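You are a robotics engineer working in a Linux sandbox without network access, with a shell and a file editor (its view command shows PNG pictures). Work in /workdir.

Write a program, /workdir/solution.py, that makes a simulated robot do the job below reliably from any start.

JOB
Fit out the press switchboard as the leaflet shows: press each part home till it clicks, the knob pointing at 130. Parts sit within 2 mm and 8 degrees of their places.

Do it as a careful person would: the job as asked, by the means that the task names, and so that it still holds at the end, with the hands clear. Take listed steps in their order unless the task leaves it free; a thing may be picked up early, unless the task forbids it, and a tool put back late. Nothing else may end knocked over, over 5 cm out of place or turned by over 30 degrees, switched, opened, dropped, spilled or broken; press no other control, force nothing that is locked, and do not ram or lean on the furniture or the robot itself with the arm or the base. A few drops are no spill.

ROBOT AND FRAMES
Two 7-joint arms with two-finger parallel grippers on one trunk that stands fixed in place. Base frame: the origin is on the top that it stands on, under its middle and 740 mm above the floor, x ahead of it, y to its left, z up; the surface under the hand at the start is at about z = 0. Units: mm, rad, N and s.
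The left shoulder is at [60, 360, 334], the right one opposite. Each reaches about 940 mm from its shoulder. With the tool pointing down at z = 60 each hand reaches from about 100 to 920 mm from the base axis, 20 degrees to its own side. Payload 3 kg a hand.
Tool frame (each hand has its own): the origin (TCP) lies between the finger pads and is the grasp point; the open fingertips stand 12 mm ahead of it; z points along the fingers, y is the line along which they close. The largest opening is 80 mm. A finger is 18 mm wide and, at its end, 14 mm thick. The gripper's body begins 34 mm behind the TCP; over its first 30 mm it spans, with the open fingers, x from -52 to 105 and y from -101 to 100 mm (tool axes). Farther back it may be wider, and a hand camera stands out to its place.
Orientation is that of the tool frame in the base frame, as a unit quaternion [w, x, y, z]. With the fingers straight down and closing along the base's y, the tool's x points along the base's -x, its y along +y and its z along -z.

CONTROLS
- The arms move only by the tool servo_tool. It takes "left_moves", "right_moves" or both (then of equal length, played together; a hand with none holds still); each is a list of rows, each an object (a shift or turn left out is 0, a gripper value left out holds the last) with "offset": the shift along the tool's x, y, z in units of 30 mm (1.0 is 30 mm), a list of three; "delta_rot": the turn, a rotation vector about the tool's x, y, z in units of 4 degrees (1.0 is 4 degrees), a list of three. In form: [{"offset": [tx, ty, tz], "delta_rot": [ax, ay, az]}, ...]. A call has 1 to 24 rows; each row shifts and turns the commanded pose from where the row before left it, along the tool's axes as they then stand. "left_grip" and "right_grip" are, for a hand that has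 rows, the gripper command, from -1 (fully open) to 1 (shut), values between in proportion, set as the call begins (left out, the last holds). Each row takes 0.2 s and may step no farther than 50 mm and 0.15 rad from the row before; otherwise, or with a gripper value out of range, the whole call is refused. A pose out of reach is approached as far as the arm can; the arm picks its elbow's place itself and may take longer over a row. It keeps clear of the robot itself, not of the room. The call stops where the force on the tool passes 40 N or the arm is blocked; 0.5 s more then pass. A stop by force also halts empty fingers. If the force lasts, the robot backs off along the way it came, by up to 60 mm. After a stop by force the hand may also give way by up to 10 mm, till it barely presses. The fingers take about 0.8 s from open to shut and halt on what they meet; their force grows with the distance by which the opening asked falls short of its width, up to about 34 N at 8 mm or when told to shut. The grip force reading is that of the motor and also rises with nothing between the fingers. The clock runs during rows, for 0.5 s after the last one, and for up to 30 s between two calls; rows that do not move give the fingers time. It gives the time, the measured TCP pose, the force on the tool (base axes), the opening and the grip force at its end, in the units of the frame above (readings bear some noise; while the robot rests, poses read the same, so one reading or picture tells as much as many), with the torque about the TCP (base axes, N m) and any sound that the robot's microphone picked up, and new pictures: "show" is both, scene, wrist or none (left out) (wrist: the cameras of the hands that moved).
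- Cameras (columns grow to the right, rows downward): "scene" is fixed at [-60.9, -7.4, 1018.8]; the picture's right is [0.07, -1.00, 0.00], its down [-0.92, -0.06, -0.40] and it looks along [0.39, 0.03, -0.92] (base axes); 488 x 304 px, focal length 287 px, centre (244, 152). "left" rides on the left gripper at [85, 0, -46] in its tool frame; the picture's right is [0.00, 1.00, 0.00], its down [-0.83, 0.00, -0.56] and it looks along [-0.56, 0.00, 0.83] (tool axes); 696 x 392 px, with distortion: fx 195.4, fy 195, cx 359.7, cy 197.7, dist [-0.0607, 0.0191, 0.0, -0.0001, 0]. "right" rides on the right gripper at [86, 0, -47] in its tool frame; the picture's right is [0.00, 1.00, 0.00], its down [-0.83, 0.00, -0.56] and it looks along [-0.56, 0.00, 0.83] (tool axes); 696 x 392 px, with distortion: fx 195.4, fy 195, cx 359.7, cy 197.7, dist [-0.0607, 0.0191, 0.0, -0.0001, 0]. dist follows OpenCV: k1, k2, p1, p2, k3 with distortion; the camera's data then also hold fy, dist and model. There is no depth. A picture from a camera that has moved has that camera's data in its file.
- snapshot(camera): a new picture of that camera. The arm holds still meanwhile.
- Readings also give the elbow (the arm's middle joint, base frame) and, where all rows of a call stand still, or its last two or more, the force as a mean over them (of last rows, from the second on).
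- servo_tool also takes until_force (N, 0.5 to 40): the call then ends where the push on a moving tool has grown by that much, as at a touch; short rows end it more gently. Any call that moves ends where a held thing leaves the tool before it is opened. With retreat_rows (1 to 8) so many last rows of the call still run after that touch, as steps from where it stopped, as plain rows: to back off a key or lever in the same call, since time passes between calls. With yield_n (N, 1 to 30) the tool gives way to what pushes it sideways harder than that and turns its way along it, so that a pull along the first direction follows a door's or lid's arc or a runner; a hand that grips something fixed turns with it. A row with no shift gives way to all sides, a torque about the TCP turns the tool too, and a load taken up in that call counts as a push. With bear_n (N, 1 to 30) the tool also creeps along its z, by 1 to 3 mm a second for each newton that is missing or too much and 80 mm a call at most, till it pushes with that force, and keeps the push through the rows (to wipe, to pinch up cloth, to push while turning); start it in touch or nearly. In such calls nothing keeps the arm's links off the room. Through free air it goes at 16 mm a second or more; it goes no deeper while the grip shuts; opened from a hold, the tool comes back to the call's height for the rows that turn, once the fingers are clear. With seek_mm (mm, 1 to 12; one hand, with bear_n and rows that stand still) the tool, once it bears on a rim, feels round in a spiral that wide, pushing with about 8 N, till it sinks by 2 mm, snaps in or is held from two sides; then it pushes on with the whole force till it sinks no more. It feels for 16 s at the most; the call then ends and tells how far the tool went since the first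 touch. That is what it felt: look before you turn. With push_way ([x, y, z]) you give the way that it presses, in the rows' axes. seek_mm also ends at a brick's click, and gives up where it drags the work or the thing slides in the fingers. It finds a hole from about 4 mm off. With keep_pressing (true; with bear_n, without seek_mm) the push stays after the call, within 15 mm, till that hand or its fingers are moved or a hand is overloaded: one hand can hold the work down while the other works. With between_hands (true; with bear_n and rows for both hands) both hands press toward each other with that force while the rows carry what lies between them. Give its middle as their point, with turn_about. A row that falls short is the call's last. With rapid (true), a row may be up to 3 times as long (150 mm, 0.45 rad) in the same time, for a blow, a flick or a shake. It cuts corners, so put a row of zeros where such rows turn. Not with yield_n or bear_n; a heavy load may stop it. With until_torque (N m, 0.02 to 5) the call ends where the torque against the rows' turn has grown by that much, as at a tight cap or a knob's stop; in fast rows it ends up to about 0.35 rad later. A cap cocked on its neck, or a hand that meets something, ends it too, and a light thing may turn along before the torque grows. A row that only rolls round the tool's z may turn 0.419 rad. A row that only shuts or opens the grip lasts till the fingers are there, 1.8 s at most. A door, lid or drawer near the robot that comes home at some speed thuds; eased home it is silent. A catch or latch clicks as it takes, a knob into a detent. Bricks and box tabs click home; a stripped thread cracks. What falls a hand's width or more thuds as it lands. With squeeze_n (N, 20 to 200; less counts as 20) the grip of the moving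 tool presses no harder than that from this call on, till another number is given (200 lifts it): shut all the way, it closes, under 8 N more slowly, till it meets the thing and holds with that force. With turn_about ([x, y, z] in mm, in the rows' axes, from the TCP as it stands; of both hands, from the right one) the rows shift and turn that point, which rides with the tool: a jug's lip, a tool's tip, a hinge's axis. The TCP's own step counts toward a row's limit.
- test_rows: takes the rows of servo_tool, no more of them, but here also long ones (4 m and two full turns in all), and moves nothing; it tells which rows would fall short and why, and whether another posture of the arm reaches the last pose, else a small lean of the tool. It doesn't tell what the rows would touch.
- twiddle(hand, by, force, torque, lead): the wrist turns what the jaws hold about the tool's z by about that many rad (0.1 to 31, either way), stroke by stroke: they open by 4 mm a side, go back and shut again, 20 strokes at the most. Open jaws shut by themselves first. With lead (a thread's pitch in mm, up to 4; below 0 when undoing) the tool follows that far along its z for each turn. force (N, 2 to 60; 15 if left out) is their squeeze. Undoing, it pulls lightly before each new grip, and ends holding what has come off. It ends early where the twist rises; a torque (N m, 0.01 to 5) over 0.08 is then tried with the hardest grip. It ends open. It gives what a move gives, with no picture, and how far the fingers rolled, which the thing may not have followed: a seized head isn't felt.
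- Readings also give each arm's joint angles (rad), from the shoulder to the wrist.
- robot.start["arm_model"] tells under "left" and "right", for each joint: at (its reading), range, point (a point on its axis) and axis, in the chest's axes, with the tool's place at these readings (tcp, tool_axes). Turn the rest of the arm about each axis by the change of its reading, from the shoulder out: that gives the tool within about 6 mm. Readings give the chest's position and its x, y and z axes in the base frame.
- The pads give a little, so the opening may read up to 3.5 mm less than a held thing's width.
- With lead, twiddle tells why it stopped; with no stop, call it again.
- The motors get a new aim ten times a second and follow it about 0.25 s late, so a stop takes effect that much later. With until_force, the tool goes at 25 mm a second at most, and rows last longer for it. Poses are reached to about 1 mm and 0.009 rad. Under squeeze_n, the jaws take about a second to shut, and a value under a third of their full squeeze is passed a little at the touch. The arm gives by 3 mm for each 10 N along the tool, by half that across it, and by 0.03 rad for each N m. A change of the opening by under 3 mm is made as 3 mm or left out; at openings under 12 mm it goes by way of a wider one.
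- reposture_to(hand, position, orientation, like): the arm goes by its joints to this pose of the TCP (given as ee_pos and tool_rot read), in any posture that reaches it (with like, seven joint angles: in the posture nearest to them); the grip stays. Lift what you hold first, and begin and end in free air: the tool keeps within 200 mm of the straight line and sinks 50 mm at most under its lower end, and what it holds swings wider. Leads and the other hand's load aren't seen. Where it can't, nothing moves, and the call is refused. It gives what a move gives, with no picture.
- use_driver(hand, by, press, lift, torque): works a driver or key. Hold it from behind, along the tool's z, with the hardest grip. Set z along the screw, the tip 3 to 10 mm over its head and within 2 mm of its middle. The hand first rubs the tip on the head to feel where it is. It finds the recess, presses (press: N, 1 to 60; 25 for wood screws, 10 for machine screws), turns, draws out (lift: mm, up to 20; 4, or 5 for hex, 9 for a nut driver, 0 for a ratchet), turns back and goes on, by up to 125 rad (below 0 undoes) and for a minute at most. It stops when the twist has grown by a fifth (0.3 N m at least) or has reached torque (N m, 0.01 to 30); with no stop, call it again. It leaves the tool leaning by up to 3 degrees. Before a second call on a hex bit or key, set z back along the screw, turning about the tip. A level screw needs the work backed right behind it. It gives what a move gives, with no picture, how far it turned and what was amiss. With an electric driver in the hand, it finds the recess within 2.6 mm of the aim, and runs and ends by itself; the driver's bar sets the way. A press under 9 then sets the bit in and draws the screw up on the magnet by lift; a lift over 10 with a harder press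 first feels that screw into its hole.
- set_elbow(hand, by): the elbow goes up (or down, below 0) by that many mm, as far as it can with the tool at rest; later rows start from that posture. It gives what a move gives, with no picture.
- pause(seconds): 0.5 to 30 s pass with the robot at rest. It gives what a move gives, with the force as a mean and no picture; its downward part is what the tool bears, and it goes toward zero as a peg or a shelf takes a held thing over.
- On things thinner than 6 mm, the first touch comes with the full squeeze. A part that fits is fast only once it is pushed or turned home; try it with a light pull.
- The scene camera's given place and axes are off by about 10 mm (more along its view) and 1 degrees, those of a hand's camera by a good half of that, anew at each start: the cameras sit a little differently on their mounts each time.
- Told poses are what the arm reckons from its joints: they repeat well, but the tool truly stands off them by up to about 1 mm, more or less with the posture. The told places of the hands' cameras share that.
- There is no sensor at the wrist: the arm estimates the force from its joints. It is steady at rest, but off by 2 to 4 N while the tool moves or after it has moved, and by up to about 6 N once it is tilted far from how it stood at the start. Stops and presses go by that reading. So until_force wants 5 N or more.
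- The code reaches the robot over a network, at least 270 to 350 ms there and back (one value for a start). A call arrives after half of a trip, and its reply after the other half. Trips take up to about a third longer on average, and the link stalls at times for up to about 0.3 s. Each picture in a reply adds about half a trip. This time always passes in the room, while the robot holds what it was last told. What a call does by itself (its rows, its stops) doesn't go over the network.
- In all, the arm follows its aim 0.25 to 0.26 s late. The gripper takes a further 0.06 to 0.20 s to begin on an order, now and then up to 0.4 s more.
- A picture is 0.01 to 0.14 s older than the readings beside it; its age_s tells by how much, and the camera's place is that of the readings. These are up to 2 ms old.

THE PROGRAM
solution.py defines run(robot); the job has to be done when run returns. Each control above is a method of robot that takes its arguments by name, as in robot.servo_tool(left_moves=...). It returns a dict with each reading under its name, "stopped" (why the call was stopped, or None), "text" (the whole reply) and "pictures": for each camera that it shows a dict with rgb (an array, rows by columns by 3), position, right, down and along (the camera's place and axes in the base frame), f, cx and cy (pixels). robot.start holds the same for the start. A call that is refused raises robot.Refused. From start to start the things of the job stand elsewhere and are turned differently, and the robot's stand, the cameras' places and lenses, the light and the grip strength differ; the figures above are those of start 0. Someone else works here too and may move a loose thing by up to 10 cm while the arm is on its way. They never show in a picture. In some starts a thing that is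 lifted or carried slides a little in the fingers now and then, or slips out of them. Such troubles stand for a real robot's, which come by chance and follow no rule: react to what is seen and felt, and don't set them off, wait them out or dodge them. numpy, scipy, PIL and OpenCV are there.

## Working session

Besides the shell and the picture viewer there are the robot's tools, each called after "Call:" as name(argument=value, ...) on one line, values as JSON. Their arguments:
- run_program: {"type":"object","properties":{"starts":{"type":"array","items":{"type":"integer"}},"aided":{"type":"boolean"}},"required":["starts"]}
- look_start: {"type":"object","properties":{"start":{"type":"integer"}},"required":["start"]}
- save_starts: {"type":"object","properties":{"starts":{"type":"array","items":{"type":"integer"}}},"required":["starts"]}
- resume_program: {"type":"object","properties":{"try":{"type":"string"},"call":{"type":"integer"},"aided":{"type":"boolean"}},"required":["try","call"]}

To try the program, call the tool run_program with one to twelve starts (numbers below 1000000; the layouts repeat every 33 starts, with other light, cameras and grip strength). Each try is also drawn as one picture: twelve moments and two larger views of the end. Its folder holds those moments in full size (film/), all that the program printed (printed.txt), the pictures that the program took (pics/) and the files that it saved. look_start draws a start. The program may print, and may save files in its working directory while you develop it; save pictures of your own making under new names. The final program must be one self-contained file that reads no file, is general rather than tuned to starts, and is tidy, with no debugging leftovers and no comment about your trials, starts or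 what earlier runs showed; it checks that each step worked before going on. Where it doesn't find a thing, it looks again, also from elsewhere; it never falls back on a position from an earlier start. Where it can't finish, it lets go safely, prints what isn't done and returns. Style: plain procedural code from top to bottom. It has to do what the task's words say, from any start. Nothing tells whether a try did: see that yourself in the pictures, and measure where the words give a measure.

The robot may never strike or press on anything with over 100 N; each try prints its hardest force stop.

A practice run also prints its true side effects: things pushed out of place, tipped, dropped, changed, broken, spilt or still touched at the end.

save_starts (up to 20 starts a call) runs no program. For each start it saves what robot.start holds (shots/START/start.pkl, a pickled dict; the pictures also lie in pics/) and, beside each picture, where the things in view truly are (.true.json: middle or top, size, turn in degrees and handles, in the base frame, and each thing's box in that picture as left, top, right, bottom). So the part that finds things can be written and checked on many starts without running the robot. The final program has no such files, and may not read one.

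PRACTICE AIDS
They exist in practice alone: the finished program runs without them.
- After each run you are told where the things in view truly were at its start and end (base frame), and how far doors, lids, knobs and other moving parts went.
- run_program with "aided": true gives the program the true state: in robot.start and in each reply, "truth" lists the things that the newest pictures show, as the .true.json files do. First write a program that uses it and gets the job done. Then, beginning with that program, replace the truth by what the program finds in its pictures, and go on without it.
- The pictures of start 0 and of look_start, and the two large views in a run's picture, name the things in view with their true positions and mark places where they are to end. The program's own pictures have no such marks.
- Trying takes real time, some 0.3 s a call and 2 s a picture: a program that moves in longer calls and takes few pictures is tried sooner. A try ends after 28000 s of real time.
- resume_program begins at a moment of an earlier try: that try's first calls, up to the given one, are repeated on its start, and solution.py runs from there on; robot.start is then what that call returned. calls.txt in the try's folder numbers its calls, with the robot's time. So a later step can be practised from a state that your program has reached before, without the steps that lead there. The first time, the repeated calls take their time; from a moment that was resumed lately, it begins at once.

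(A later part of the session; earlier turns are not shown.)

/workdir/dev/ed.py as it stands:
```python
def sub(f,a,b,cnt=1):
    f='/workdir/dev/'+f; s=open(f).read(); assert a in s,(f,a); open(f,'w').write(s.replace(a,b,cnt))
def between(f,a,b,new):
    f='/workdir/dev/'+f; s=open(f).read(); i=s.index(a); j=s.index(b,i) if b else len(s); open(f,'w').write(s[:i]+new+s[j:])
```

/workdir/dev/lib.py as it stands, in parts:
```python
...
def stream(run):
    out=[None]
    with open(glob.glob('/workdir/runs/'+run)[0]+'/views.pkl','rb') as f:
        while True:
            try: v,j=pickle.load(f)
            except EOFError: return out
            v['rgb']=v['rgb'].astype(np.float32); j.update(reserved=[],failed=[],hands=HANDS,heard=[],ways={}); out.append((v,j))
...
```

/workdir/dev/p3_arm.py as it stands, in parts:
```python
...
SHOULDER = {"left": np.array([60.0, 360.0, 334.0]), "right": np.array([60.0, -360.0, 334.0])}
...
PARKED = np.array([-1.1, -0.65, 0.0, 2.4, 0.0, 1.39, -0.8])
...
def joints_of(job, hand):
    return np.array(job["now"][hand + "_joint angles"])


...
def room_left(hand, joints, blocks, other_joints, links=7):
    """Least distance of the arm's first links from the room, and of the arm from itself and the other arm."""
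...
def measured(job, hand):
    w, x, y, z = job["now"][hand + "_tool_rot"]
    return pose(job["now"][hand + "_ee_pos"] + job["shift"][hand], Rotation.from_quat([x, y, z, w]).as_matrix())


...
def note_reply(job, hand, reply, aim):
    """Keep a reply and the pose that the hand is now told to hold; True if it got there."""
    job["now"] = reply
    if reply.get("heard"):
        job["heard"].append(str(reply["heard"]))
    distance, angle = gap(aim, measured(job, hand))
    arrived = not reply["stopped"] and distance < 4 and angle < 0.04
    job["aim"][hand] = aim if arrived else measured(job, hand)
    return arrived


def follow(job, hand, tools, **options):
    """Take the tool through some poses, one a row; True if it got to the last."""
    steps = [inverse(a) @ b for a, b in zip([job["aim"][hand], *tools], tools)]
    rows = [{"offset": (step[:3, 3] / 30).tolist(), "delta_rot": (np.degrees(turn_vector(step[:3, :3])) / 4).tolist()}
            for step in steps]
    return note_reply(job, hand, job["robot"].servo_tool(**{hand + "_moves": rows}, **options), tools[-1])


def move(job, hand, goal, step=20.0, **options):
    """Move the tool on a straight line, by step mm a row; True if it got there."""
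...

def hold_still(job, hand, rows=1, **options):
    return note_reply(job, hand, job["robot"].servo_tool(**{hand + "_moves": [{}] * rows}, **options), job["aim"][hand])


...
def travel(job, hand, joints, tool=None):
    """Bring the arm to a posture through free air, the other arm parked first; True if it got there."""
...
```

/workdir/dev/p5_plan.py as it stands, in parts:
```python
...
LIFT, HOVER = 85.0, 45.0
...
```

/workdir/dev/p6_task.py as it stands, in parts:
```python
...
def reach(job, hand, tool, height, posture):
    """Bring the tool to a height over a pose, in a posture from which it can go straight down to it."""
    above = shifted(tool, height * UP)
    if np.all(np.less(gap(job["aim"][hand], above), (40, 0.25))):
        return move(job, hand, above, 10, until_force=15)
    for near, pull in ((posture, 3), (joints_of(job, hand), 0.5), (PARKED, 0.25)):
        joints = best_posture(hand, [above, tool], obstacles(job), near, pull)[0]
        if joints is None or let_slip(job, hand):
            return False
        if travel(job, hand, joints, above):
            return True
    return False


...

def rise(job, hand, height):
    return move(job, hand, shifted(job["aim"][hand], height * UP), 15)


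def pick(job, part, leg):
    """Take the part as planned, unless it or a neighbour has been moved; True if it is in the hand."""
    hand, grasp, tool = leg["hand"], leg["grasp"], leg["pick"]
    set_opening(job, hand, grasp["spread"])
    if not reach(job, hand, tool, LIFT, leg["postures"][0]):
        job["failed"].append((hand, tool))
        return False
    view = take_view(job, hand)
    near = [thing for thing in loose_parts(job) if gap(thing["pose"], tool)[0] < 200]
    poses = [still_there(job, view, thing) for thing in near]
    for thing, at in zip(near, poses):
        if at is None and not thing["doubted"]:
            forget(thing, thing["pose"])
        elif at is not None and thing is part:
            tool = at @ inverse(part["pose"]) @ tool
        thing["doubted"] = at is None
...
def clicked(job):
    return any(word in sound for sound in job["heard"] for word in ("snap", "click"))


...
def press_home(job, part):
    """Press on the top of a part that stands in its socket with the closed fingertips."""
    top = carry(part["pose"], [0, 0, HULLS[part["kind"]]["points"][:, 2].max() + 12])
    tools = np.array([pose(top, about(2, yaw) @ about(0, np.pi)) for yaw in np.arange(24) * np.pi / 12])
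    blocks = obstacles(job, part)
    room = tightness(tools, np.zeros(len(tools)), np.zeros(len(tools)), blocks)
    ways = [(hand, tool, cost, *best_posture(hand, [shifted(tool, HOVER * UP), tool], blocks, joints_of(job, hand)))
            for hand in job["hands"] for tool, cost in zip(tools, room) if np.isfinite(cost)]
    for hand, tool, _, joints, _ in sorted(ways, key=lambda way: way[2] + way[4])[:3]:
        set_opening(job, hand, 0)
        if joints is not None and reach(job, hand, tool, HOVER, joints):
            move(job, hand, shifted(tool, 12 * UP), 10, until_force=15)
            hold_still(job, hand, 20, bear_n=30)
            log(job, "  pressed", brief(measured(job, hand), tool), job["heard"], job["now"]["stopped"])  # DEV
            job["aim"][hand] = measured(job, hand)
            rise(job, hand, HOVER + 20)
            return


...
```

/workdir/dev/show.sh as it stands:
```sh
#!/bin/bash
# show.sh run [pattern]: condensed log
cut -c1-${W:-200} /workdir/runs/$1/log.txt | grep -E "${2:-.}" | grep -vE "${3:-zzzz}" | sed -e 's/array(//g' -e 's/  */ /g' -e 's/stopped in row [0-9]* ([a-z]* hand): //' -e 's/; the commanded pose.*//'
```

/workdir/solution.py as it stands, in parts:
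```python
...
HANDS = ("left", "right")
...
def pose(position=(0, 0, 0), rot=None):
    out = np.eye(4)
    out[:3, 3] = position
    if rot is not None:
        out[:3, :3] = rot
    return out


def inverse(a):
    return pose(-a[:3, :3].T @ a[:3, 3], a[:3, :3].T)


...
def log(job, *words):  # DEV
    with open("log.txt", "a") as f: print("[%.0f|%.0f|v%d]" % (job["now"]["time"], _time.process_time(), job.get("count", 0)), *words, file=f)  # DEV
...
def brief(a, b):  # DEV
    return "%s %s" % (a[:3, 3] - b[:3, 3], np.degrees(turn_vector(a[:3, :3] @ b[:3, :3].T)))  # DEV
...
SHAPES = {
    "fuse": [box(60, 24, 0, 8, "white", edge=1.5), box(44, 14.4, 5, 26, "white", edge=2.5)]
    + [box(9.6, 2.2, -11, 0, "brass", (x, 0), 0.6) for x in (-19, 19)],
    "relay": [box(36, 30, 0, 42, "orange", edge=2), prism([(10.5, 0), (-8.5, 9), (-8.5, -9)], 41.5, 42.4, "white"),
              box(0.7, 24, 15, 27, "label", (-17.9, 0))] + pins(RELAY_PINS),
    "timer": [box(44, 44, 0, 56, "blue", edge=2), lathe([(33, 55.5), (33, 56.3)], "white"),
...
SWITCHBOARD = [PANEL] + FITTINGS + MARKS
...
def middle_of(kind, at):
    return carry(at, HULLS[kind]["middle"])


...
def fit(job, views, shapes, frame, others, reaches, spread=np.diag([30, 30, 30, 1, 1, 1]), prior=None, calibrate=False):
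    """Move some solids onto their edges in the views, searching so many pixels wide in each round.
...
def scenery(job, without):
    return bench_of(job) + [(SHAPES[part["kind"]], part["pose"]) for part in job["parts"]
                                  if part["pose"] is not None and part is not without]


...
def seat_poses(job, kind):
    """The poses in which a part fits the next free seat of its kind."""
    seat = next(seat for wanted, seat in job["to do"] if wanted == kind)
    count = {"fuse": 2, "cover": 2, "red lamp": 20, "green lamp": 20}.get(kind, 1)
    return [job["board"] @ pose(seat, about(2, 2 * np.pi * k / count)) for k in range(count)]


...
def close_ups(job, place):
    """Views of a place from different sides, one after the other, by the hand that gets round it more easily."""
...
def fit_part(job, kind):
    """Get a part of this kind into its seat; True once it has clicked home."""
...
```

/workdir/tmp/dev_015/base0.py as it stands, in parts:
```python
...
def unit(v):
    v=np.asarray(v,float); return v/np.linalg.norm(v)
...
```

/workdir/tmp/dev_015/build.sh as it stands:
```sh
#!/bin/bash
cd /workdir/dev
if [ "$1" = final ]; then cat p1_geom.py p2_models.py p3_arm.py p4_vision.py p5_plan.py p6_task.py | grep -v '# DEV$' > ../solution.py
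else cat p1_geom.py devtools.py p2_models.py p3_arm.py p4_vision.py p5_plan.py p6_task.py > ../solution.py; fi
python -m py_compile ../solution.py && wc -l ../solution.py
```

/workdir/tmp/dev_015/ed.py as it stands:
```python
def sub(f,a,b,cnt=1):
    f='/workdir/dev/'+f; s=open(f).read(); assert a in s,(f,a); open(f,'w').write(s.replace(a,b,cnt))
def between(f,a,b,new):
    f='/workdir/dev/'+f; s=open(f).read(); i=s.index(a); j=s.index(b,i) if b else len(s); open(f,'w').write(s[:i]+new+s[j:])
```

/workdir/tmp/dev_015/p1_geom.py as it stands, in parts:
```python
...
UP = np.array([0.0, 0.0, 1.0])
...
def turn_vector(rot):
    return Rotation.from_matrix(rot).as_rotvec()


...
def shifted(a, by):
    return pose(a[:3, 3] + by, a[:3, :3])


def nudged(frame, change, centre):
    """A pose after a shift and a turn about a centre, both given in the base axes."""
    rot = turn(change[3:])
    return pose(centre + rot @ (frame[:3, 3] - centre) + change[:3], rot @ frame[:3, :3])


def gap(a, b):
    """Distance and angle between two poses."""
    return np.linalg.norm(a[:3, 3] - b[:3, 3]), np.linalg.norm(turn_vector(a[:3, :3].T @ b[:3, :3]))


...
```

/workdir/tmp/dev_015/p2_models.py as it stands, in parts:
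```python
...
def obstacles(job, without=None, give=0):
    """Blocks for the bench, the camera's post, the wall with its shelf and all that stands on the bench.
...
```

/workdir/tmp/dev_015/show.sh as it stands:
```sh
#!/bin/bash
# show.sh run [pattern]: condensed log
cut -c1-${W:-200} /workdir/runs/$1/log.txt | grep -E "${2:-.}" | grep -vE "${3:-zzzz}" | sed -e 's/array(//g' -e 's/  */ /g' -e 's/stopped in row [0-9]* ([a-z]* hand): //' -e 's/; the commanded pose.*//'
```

View /workdir/runs/019_start30/film.png

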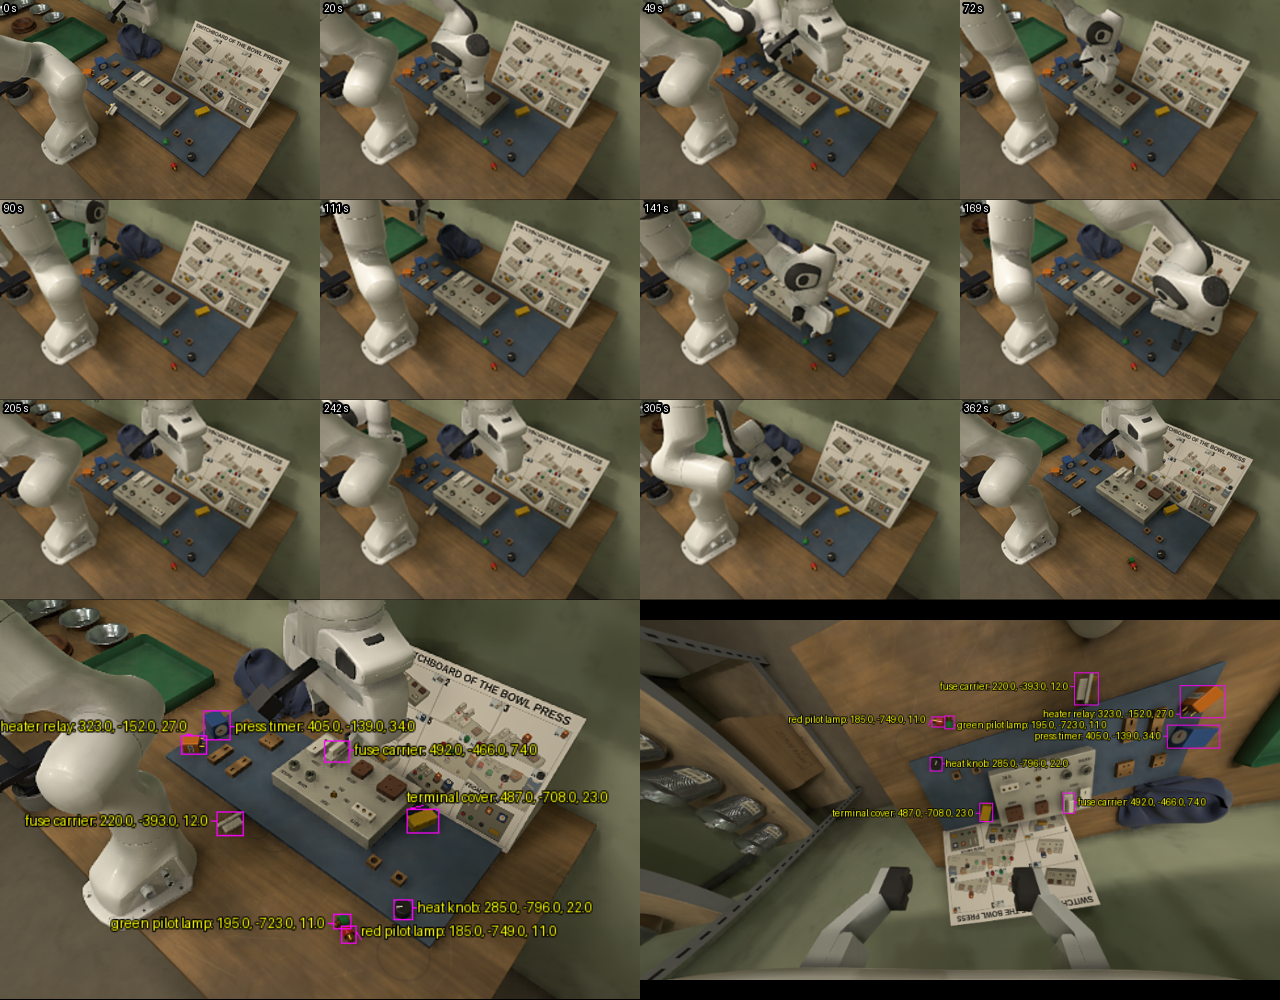

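```bash
cd /workdir; cat > dev/res.py <<'EOF'
"""res.py run view [script]: write a solution.py that goes on from that view (prints the call to resume at)"""
import sys,os,base64,subprocess; sys.path.insert(0,'/workdir/dev')
from lib import *
run,v=sys.argv[1],int(sys.argv[2])
view,job=stream(run)[v]
calls=[l.split()[0] for l in open('/workdir/runs/%s/calls.txt'%run) if 'snapshot' in l]
state={k:job[k] for k in ("board","mount","shift","held","aim","camera to tool","to do","parts")}
state["to do"]=list(state["to do"]); state['count']=v
subprocess.run('/workdir/dev/build.sh',stdout=subprocess.DEVNULL)
body=open(sys.argv[3]).read() if len(sys.argv)>3 else '''
def go(job):
    to_do = job["to do"]
    while to_do and fit_part(job, to_do[0][0]) and len(to_do) > %s:
        to_do.pop(0)
    print("left:", [kind for kind, _ in to_do])
'''%os.environ.get('KEEP','0')
open('/workdir/solution.py','a').write('''
import base64
%s
def run(robot):
    job = {"robot": robot, "now": robot.start, "heard": [], "failed": [], "hands": HANDS, "reserved": [], "ways": {}}
    job.update(pickle.loads(base64.b64decode(%r)))
    go(job)
'''%(body,base64.b64encode(pickle.dumps(state))))
print(run,'call',calls[v-1])
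EOF
cd dev; python - <<'EOF'
from ed import *
sub('p3_arm.py','''        job["heard"].append(str(reply["heard"]))
''','''        job["heard"].append(str(reply["heard"]))
        log(job, "    heard", reply["heard"], __import__("sys")._getframe(2).f_code.co_name, __import__("sys")._getframe(3).f_code.co_name)  # DEV
''')
EOF
cd ..; cat > tmp/e1.py <<'EOF'
def where(job, part, tag):
    views=[v for _,v in zip(range(3),close_ups(job, middle_of("timer", seat_poses(job,"timer")[0])))]
    b=fit(job,views,SWITCHBOARD,job['board'],scenery(job,None)[1:]+[(SHAPES['timer'],seat_poses(job,"timer")[0])],(3,2,2),np.diag([1,1,0.4,0.001,0.001,0.003]))[0]
    at,sh,_=fit(job,views,SHAPES['timer'],seat_poses(job,"timer")[0],scenery(job,part),(5,4,3,2,2),np.diag([2,2,2,.1,.1,.1]))
    log(job,tag,'%.2f'%sh,brief(inverse(b)@at,pose((45,-92,66))))
def go(job):
    part=[p for p in job["parts"] if p["kind"]=="timer"][0]
    global press_home
    old=press_home
    def press(job,part):
        where(job,part,"BEFORE"); old(job,part)
    press_home=press
    fit_part(job,"timer")
    where(job,part,"AFTER")
EOF
export OMP_NUM_THREADS=1 OPENBLAS_NUM_THREADS=1; python dev/res.py 019_start22 72 tmp/e1.py; awk '$2>330 && $2<345' runs/019_start30/calls.txt | cut -c1-200
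```

```text
019_start22 call 376
153 330.3 s reposture_to
154 330.6 s snapshot
155 333.5 s servo_tool
156 335.9 s servo_tool
157 337.3 s servo_tool
158 339.9 s reposture_to
159 341.3 s reposture_to
160 343.1 s reposture_to
161 344.6 s reposture_to
```

Call:
resume_program(try="019_start22", call=376, aided=true)

```text
start 22: the program ran to its end; ended at 1000 s after 79 calls; force stops 1, the hardest at 40 N; side effects: none; picture: runs/020_start22/film.png
truly, at the start (base frame, mm): fuse carrier middle [459.0, 28.0, 12.0], turned 81.0 degrees; fuse carrier middle [272.0, -33.0, 24.0], turned -48.0 degrees; heater relay middle [450.0, -115.0, 27.0], turned -140.0 degrees; press timer middle [224.0, -347.0, 34.0], turned 177.0 degrees; red pilot lamp middle [204.0, -558.0, 16.0], turned 175.0 degrees; green pilot lamp middle [198.0, -620.0, 11.0], turned 158.0 degrees; heat knob middle [205.0, -715.0, 16.0], turned 84.0 degrees; terminal cover middle [430.0, -645.0, 23.0], turned -126.0 degrees; blue work shorts middle [626.0, -30.0, 33.0], its own corners (two of the hem, then the upper outer ends) [[574.0, -22.0, 1.0], [579.0, -139.0, 1.0], [687.0, -153.0, 3.0], [714.0, -4.0, 3.0]], the middle of its top edge [642.0, -108.0, 1.0], 18% lying open; press switchboard middle [365.0, -370.0, 41.0], turned -90.0 degrees; green tray middle [380.0, 292.0, 20.0], turned -90.0 degrees; electrical parts board middle [365.0, -370.0, 13.0], turned -90.0 degrees
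truly, at the end (base frame, mm): fuse carrier middle [406.0, -258.0, 74.0], turned 90.0 degrees; fuse carrier middle [406.0, -308.0, 74.0], turned 90.0 degrees; heater relay middle [410.0, -380.0, 82.0], turned -90.0 degrees; press timer middle [236.0, -367.0, 34.0], turned 175.0 degrees; red pilot lamp middle [204.0, -558.0, 16.0], turned 175.0 degrees; green pilot lamp middle [198.0, -620.0, 11.0], turned 158.0 degrees; heat knob middle [205.0, -715.0, 16.0], turned 84.0 degrees; terminal cover middle [430.0, -645.0, 23.0], turned -126.0 degrees; press switchboard middle [365.0, -370.0, 41.0], turned -90.0 degrees; electrical parts board middle [365.0, -370.0, 13.0], turned -90.0 degrees; switchboard leaflet middle [629.0, -588.0, 133.0], turned -89.0 degrees; wooden stacking cup middle [310.0, 640.0, 17.0], turned -90.0 degrees
```

```bash
cd /workdir; ls runs | tail -2; W=200 dev/show.sh $(ls runs | tail -1) . "still|carry"
```

```text
019_start32
020_start22
[808|4|v72] plans timer ['right w44 cost 1.6 b50>c40 az-90']
[832|5|v76] measured timer right 0.02 ([-240.1, -319.9, 22.1]), [-1., -0., -0.]), [-352, -362, -372, -373, -381, -390, -461, -468])
[854|6|v80] sightings timer [[-127.1, 0.2])]
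[873|8|v83] measured timer right 0.50 ([-129.6, 3.5, 33.3]), [-0., 1., 0.]), [235, 147, 140, 90, 74, 56, 39, -18])
[873|13|v83] plans timer ['left w67 cost 12.0 c16>c16 az-60 lay [-240. 309. 22.] [-0. 1. -0.] THEN right w44 cost 2.4 b46>c44 az-90']
[900|20|v83] refused left [0.35, 0.49, 0.56, 1.74, -0.42, 1.22, -1.53] [0.75, 1.22, 1.0, 1.08, -0.69, 1.32, -1.77] it found no way there; nothing moved
[914|20|v83] glide failed left None [28.6 17.4 12.7] [ 1.3 -2.8 2.7]
[916|20|v83] refused left [0.48, 1.37, 1.41, 1.1, -1.1, 1.27, -1.75] [0.75, 1.22, 1.0, 1.08, -0.69, 1.32, -1.77] it found no way there; nothing moved
[920|20|v83] glide failed left None [34.4 -7. 19.7] [-5.1 -0.6 1.1]
[920|20|v83] refused left [0.61, 1.39, 1.33, 1.09, -1.04, 1.39, -1.7] [0.75, 1.22, 1.0, 1.08, -0.69, 1.32, -1.77] it found no way there; nothing moved
[923|20|v83] glide failed left None [22.6 -3. 14. ] [-3.5 -0.5 1. ]
[923|25|v83] plans timer ['left w67 cost 12.8 c16>c16 az-60 lay [-240. 309. 22.] [-0. 1. -0.] THEN right w44 cost 2.4 b46>c44 az-90']
[936|35|v83] plans timer ['right w67 cost 13.1 b4>b4 az-30 lay [ -9. -300. 34.] [-0. 1. -0.] THEN right w44 cost 1.7 b50>c40 az-90']
[964|41|v84] at pick [-0.5 0.3 36.5] [-0.3 -0.2 0.1] None [-0.2, -0.7, 0.0]
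[983|42|v87] measured timer right 0.47 ([-129.7, 3.4, 33.4]), [0., 1., 0.]), [189, 121, 116, 66, 56, 47, 24, -23])
[983|45|v87] plans timer ['none']
[999|49|v90] AFTER 0.04 [ 4.2 -3.1 0.1] [-4.7 -4. 2.8]
```

```bash
cd /workdir; export OMP_NUM_THREADS=1 OPENBLAS_NUM_THREADS=1; cat > tmp/e2.py <<'EOF'
def go(job):
    hand="right"; tool=shifted(job["aim"][hand],-LIFT*UP)
    def say(tag):
        q=joints_of(job,hand)
        print(tag,brief(measured(job,hand),tool),np.round(q,2).tolist(),job["now"]["stopped"],room_left(hand,q,obstacles(job),PARKED))
    def test(goal,n):
        step=inverse(job["aim"][hand])@goal
        r=job["robot"].test_rows(right_moves=[{"offset":(step[:3,3]/30/n).tolist()}]*n)
        print({k:v for k,v in r.items() if k!='text'}.keys(), r["text"][:700])
    say("start"); test(tool,6)
    move(job, hand, shifted(tool, 40 * UP), until_force=15); say("40")
    move(job, hand, tool, 8, until_force=15); say("0"); print(job["now"]["text"][:600])
    test(shifted(tool, LIFT * UP),6)
    move(job, hand, shifted(tool, LIFT * UP), 15); say("up"); print(job["now"]["text"][:600])
EOF
python dev/res.py 019_start30 44 tmp/e2.py
```

```text
019_start30 call 154
```

Call:
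resume_program(try="019_start30", call=154, aided=true)

```text
start 30: the program ran to its end; ended at 339 s after 5 calls; force stops 1, the hardest at 40 N; side effects: none; picture: runs/021_start30/film.png
truly, at the start (base frame, mm): fuse carrier middle [303.0, -225.0, 24.0], turned -90.0 degrees; fuse carrier middle [212.0, -383.0, 20.0], turned -133.0 degrees; heater relay middle [291.0, -129.0, 27.0], turned -19.0 degrees; press timer middle [375.0, -119.0, 34.0], turned 117.0 degrees; red pilot lamp middle [185.0, -749.0, 11.0], turned 173.0 degrees; green pilot lamp middle [244.0, -660.0, 23.0], turned 126.0 degrees; heat knob middle [253.0, -775.0, 22.0], turned 50.0 degrees; terminal cover middle [454.0, -686.0, 23.0], turned -24.0 degrees; blue work shorts middle [626.0, -130.0, 33.0], its own corners (two of the hem, then the upper outer ends) [[574.0, -122.0, 1.0], [579.0, -239.0, 1.0], [687.0, -253.0, 3.0], [714.0, -104.0, 3.0]], the middle of its top edge [643.0, -208.0, 1.0], 18% lying open; press switchboard middle [365.0, -470.0, 41.0], turned -90.0 degrees; electrical parts board middle [365.0, -470.0, 13.0], turned -90.0 degrees
truly, at the end (base frame, mm): fuse carrier middle [406.0, -408.0, 74.0], turned 90.0 degrees; fuse carrier middle [211.0, -383.0, 20.0], turned -133.0 degrees; heater relay middle [291.0, -129.0, 27.0], turned -16.0 degrees; red pilot lamp middle [185.0, -749.0, 11.0], turned 173.0 degrees; green pilot lamp middle [244.0, -660.0, 23.0], turned 126.0 degrees; heat knob middle [253.0, -775.0, 22.0], turned 50.0 degrees; terminal cover middle [454.0, -686.0, 23.0], turned -24.0 degrees; press switchboard middle [365.0, -470.0, 41.0], turned -90.0 degrees; electrical parts board middle [365.0, -470.0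, 13.0], turned -90.0 degrees
start [-0.2  0.1 85.1] [-0.1 -0.2 -0. ] [-0.66, -0.04, -0.02, 2.94, -2.73, -0.42, -1.29] None (array([58.8]), array([21.1]))
dict_keys(['stopped', 'right hand would fall short', 'truth', 'pictures']) right hand would fall short: row 6 (row 6: the arm would meet the robot's body; short by 4.0 mm and 0.0 rad; no clear posture reaches the last pose from here; it does with the tool turned by [0.262, 0.052, 0.017] rad about the base axes)
40 [-0.1  0.1 39.6] [-0.2 -0.2 -0. ] [-0.78, 0.16, -0.01, 2.95, -2.5, -0.25, -1.65] None (array([24.3]), array([17.9]))
0 [-0.2  0.4  4.4] [-0.2 -0.2 -0. ] [-1.12, 0.33, 0.23, 2.94, -2.39, -0.08, -1.87] None (array([-8.]), array([14.1]))
time: 336.2
left_ee_pos: [221.3, 678.2, 440.2]
left_tool_rot: [0.0, -0.15, 0.989, 0.002]
left_force: [-2.3, 0.2, -1.2]
left_wrist_torque: [0.07, -0.11, 0.29]
left_gripper_width: 70.7
left_grasp_force: 0.0
left_joint angles: [-1.065, -0.646, -0.028, 2.4, -0.019, 1.386, -0.784]
left_elbow: [-2.0, 252.1, 635.9]
right_ee_pos: [205.2, -392.3, 33.8]
right_tool_rot: [-0.108, 0.988, 0.11, 0.007]
right_force: [-0.3, 0.5, -0.5]
right_wrist_torque: [-0.17, -0.15, 0.02]
right_gripper_width: 59.2
right_grasp_force: 0.0
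right_joint angles: [-1.121, 0.33, 0.232, 2.937, -2.391, -0.079, -1.869]
right_elbow: [1
dict_keys(['stopped', 'every row is in reach', 'truth', 'pictures']) every row is in reach
up [-0.3 -0.7 84.5] [ 0.3 -0.  -0.2] [-0.58, -0.02, -0.1, 2.93, -2.73, -0.42, -1.29] None (array([58.2]), array([21.7]))
time: 338.7
left_ee_pos: [221.2, 678.2, 440.3]
left_tool_rot: [0.0, -0.15, 0.989, 0.002]
left_force: [-2.2, 0.4, -1.2]
left_wrist_torque: [0.05, -0.15, 0.24]
left_gripper_width: 70.7
left_grasp_force: 0.2
left_joint angles: [-1.065, -0.648, -0.028, 2.4, -0.019, 1.386, -0.784]
left_elbow: [-2.0, 252.1, 635.9]
right_ee_pos: [205.1, -393.4, 113.9]
right_tool_rot: [-0.112, 0.988, 0.108, 0.006]
right_force: [1.1, 0.9, -0.3]
right_wrist_torque: [0.03, 0.0, 0.08]
right_gripper_width: 59.2
right_grasp_force: 0.2
right_joint angles: [-0.581, -0.024, -0.103, 2.93, -2.733, -0.421, -1.292]
right_elbow: [1
```

```bash
cd /workdir/dev; python - <<'EOF'
from ed import *
between('p3_arm.py','def follow(','def hold_still(','''def rows_through(job, hand, tools):
    steps = [inverse(a) @ b for a, b in zip([job["aim"][hand], *tools], tools)]
    return {hand + "_moves": [{"offset": (step[:3, 3] / 30).tolist(),
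                               "delta_rot": (np.degrees(turn_vector(step[:3, :3])) / 4).tolist()} for step in steps]}


def line_to(job, hand, goal, step):
    """Poses on the straight line from the tool's to a goal, about step mm apart."""
    start = job["aim"][hand]
    distance, angle = gap(start, goal)
    count = int(np.clip(np.ceil(max(distance / step, angle / 0.1)), 1, 24))
    change = np.append(goal[:3, 3] - start[:3, 3], turn_vector(goal[:3, :3] @ start[:3, :3].T))
    return [nudged(start, change * (k + 1) / count, start[:3, 3]) for k in range(count)]


def follow(job, hand, tools, **options):
    """Take the tool through some poses, one a row; True if it got to the last."""
    return note_reply(job, hand, job["robot"].servo_tool(**rows_through(job, hand, tools), **options), tools[-1])


def move(job, hand, goal, step=20.0, **options):
    return follow(job, hand, line_to(job, hand, goal, step), **options)


def in_reach(job, hand, goal):
    """Whether the arm itself reckons that it can go straight to a goal."""
    reply = job["robot"].test_rows(**rows_through(job, hand, line_to(job, hand, goal, 10)))
    if "fall short" in reply["text"]: log(job, "out of reach", hand, np.round(joints_of(job, hand), 2).tolist(), goal[:3, 3], reply["text"][:150])  # DEV
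    return "fall short" not in reply["text"]


''')
sub('p6_task.py','''        if travel(job, hand, joints, above):
            return True
    return False
''','''        if travel(job, hand, joints, above) and in_reach(job, hand, shifted(tool, -1.5 * UP)):
            return True
    return False
''')
sub('p6_task.py','''        return move(job, hand, above, 10, until_force=15)
''','''        if move(job, hand, above, 10, until_force=15) and in_reach(job, hand, tool):
            return True
''')
between('p6_task.py','def rise(','def pick(','''def rise(job, hand, height):
    """Lift the tool; where the arm can't go straight up, on a slant away from its foot."""
    start = job["aim"][hand]
    away = unit((start[:3, 3] - SHOULDER[hand]) * [1, 1, 0])
    for slant in (0, 0, 0.2, 0.5):
        move(job, hand, shifted(start, height * (UP + slant * away)), 15)
        if measured(job, hand)[2, 3] > start[2, 3] + height - 8:
            return
        log(job, "rise failed", hand, job["now"]["stopped"], brief(measured(job, hand), start))  # DEV


''')
sub('p6_task.py','''                move(job, hand, shifted(tool, LIFT * UP), 15)
                return True''','''                rise(job, hand, LIFT - 14)
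                return True''')
sub('p6_task.py','''    job["failed"].append((hand, tool))
    move(job, hand, shifted(tool, LIFT * UP), 15)
''','''    job["failed"].append((hand, tool))
    rise(job, hand, tool[2, 3] + LIFT - job["aim"][hand][2, 3])
''')
sub('p6_task.py','''            move(job, hand, shifted(tool, 12 * UP), 10, until_force=15)
            hold_still(job, hand, 20, bear_n=30)
''','''            if move(job, hand, shifted(tool, 9 * UP), 10, until_force=15):
                move(job, hand, shifted(tool, -3 * UP), 1, until_force=6)
            log(job, "  touched", brief(measured(job, hand), tool), job["heard"], job["now"][hand + "_force"])  # DEV
            for force in (18, 30, 35):
                if not clicked(job):
                    hold_still(job, hand, 8, bear_n=force)
                    job["aim"][hand] = measured(job, hand)
''')
sub('p6_task.py','''job["heard"], job["now"]["stopped"])  # DEV
            job["aim"][hand] = measured(job, hand)
''','''job["heard"], job["now"]["stopped"], job["now"][hand + "_force"])  # DEV
''')
EOF
grep -n "def press_home" -A28 p6_task.py | tail -16; cd ..; export OMP_NUM_THREADS=1 OPENBLAS_NUM_THREADS=1; python dev/res.py 018_start11 60 tmp/e1.py
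```

```text
309-            log(job, "  touched", brief(measured(job, hand), tool), job["heard"], job["now"][hand + "_force"])  # DEV
310-            for force in (18, 30, 35):
311-                if not clicked(job):
312-                    hold_still(job, hand, 8, bear_n=force)
313-                    job["aim"][hand] = measured(job, hand)
314-            log(job, "  pressed", brief(measured(job, hand), tool), job["heard"], job["now"]["stopped"], job["now"][hand + "_force"])  # DEV
315-            rise(job, hand, HOVER + 20)
316-            return
317-
318-
319-def let_go(job, hand, spread, height):
320-    set_opening(job, hand, spread)
321-    job["held"][hand] = None
322-    rise(job, hand, height)
323-
324-
018_start11 call 274
```

Call:
resume_program(try="018_start11", call=274, aided=true)

```text
start 11: the program ran to its end; ended at 688 s after 47 calls; force stops 0; side effects: none; picture: runs/022_start11/film.png
truly, at the start (base frame, mm): fuse carrier middle [207.0, 287.0, 19.0], turned -131.0 degrees; fuse carrier middle [209.0, 394.0, 20.0], turned 140.0 degrees; heater relay middle [284.0, 245.0, 27.0], turned -178.0 degrees; press timer middle [409.0, 452.0, 34.0], turned 77.0 degrees; red pilot lamp middle [238.0, -343.0, 11.0], turned -29.0 degrees; green pilot lamp middle [275.0, -260.0, 23.0], turned 156.0 degrees; heat knob middle [299.0, -335.0, 10.0], turned -88.0 degrees; terminal cover middle [361.0, -148.0, 23.0], turned -166.0 degrees; switchboard leaflet middle [613.0, -143.0, 133.0], turned -90.0 degrees; blue work shorts middle [626.0, 419.0, 33.0], its own corners (two of the hem, then the upper outer ends) [[574.0, 428.0, 1.0], [579.0, 311.0, 1.0], [687.0, 297.0, 3.0], [714.0, 446.0, 3.0]], the middle of its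 top edge [642.0, 341.0, 1.0], 18% lying open; press switchboard middle [365.0, 80.0, 41.0], turned -90.0 degrees; electrical parts board middle [365.0, 80.0, 13.0], turned -90.0 degrees
truly, at the end (base frame, mm): fuse carrier middle [406.0, 142.0, 74.0], turned 90.0 degrees; fuse carrier middle [405.0, 192.0, 74.0], turned 90.0 degrees; heater relay middle [410.0, 70.0, 82.0], turned -90.0 degrees; press timer middle [410.0, -13.0, 89.0], turned -90.0 degrees; red pilot lamp middle [238.0, -343.0, 11.0], turned -29.0 degrees; green pilot lamp middle [275.0, -260.0, 23.0], turned 156.0 degrees; heat knob middle [299.0, -335.0, 10.0], turned -88.0 degrees; terminal cover middle [361.0, -148.0, 23.0], turned -166.0 degrees; press switchboard middle [365.0, 80.0, 41.0], turned -90.0 degrees; electrical parts board middle [365.0, 80.0, 13.0], turned -90.0 degrees; switchboard leaflet middle [613.0, -143.0, 133.0], turned -90.0 degrees
```

```bash
cd /workdir; W=200 dev/show.sh $(ls runs | tail -1) . "still|carry"
```

```text
[599|5|v60] plans timer ['left w44 cost 3.5 c38>b52 az-90']
[612|5|v61] at pick [-0.1 0.2 -0.2] [-0. 0. 0.1] None [-1.4, 4.2, 3.0]
[614|5|v61] gripped 43.8 44.0 [-1.3, 4.1, 3.0]
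[615|5|v61] lifted [ 0.3 0.3 14. ] [-0. 0. 0.1] None [-1.0, 3.9, -1.0]
[630|6|v62] in hand 0.63 217 
[630|6|v62] board 0.59 [-0.2 -0.2 -0. ] [ 0. -0. 0.1]
[635|6|v62] at lead [-0.1 -0.7 0.6] [-0.3 -0.1 -0.1] None
[643|6|v62] pushed [ 0.7 -0.4 3.5] [ 1.4 1.1 -0.6] [] it sank and bears again, or is held from two sides
[660|7|v65] BEFORE 0.56 [ 0.4 -0.4 3.3] [ 2.2 0.8 -0.1]
[670|7|v65] touched [0. 0. 4.8] [ 0.1 0.1 -0.1] [] [0.0, 1.1, 2.5]
[675|7|v65] heard snap press_home press
[675|7|v65] pressed [-0.3 0.6 0.9] [ 0.7 0.5 -0.1] ['snap'] None [-9.5, 12.3, 30.7]
[676|7|v65] rise failed left None [-0.4 -0.3 54.7] [-0.6 -0.3 0. ]
[687|8|v68] AFTER 0.57 [ 0.6 -0.4 0.2] [ 0.9 -0.2 0.2]
```

```bash
cd /workdir; wc -l dev/*.py; cat dev/build.sh; ls
```

```text
    24 dev/base0.py
    57 dev/collect.py
    12 dev/data.py
    18 dev/devtools.py
     4 dev/ed.py
    43 dev/exp_rep.py
    62 dev/g0.py
    29 dev/lib.py
    17 dev/mont.py
   104 dev/p1_geom.py
   159 dev/p2_models.py
   376 dev/p3_arm.py
   418 dev/p4_vision.py
   295 dev/p5_plan.py
   428 dev/p6_task.py
    25 dev/res.py
     7 dev/sum.py
    47 dev/vt.py
    84 dev/x0.py
  2209 total
#!/bin/bash
cd /workdir/dev
if [ "$1" = final ]; then cat p1_geom.py p2_models.py p3_arm.py p4_vision.py p5_plan.py p6_task.py | grep -v '# DEV$' > ../solution.py
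else cat p1_geom.py devtools.py p2_models.py p3_arm.py p4_vision.py p5_plan.py p6_task.py > ../solution.py; fi
python -m py_compile ../solution.py && wc -l ../solution.py
__pycache__
dev
pics
runs
shots
solution.py
start0
tmp
```

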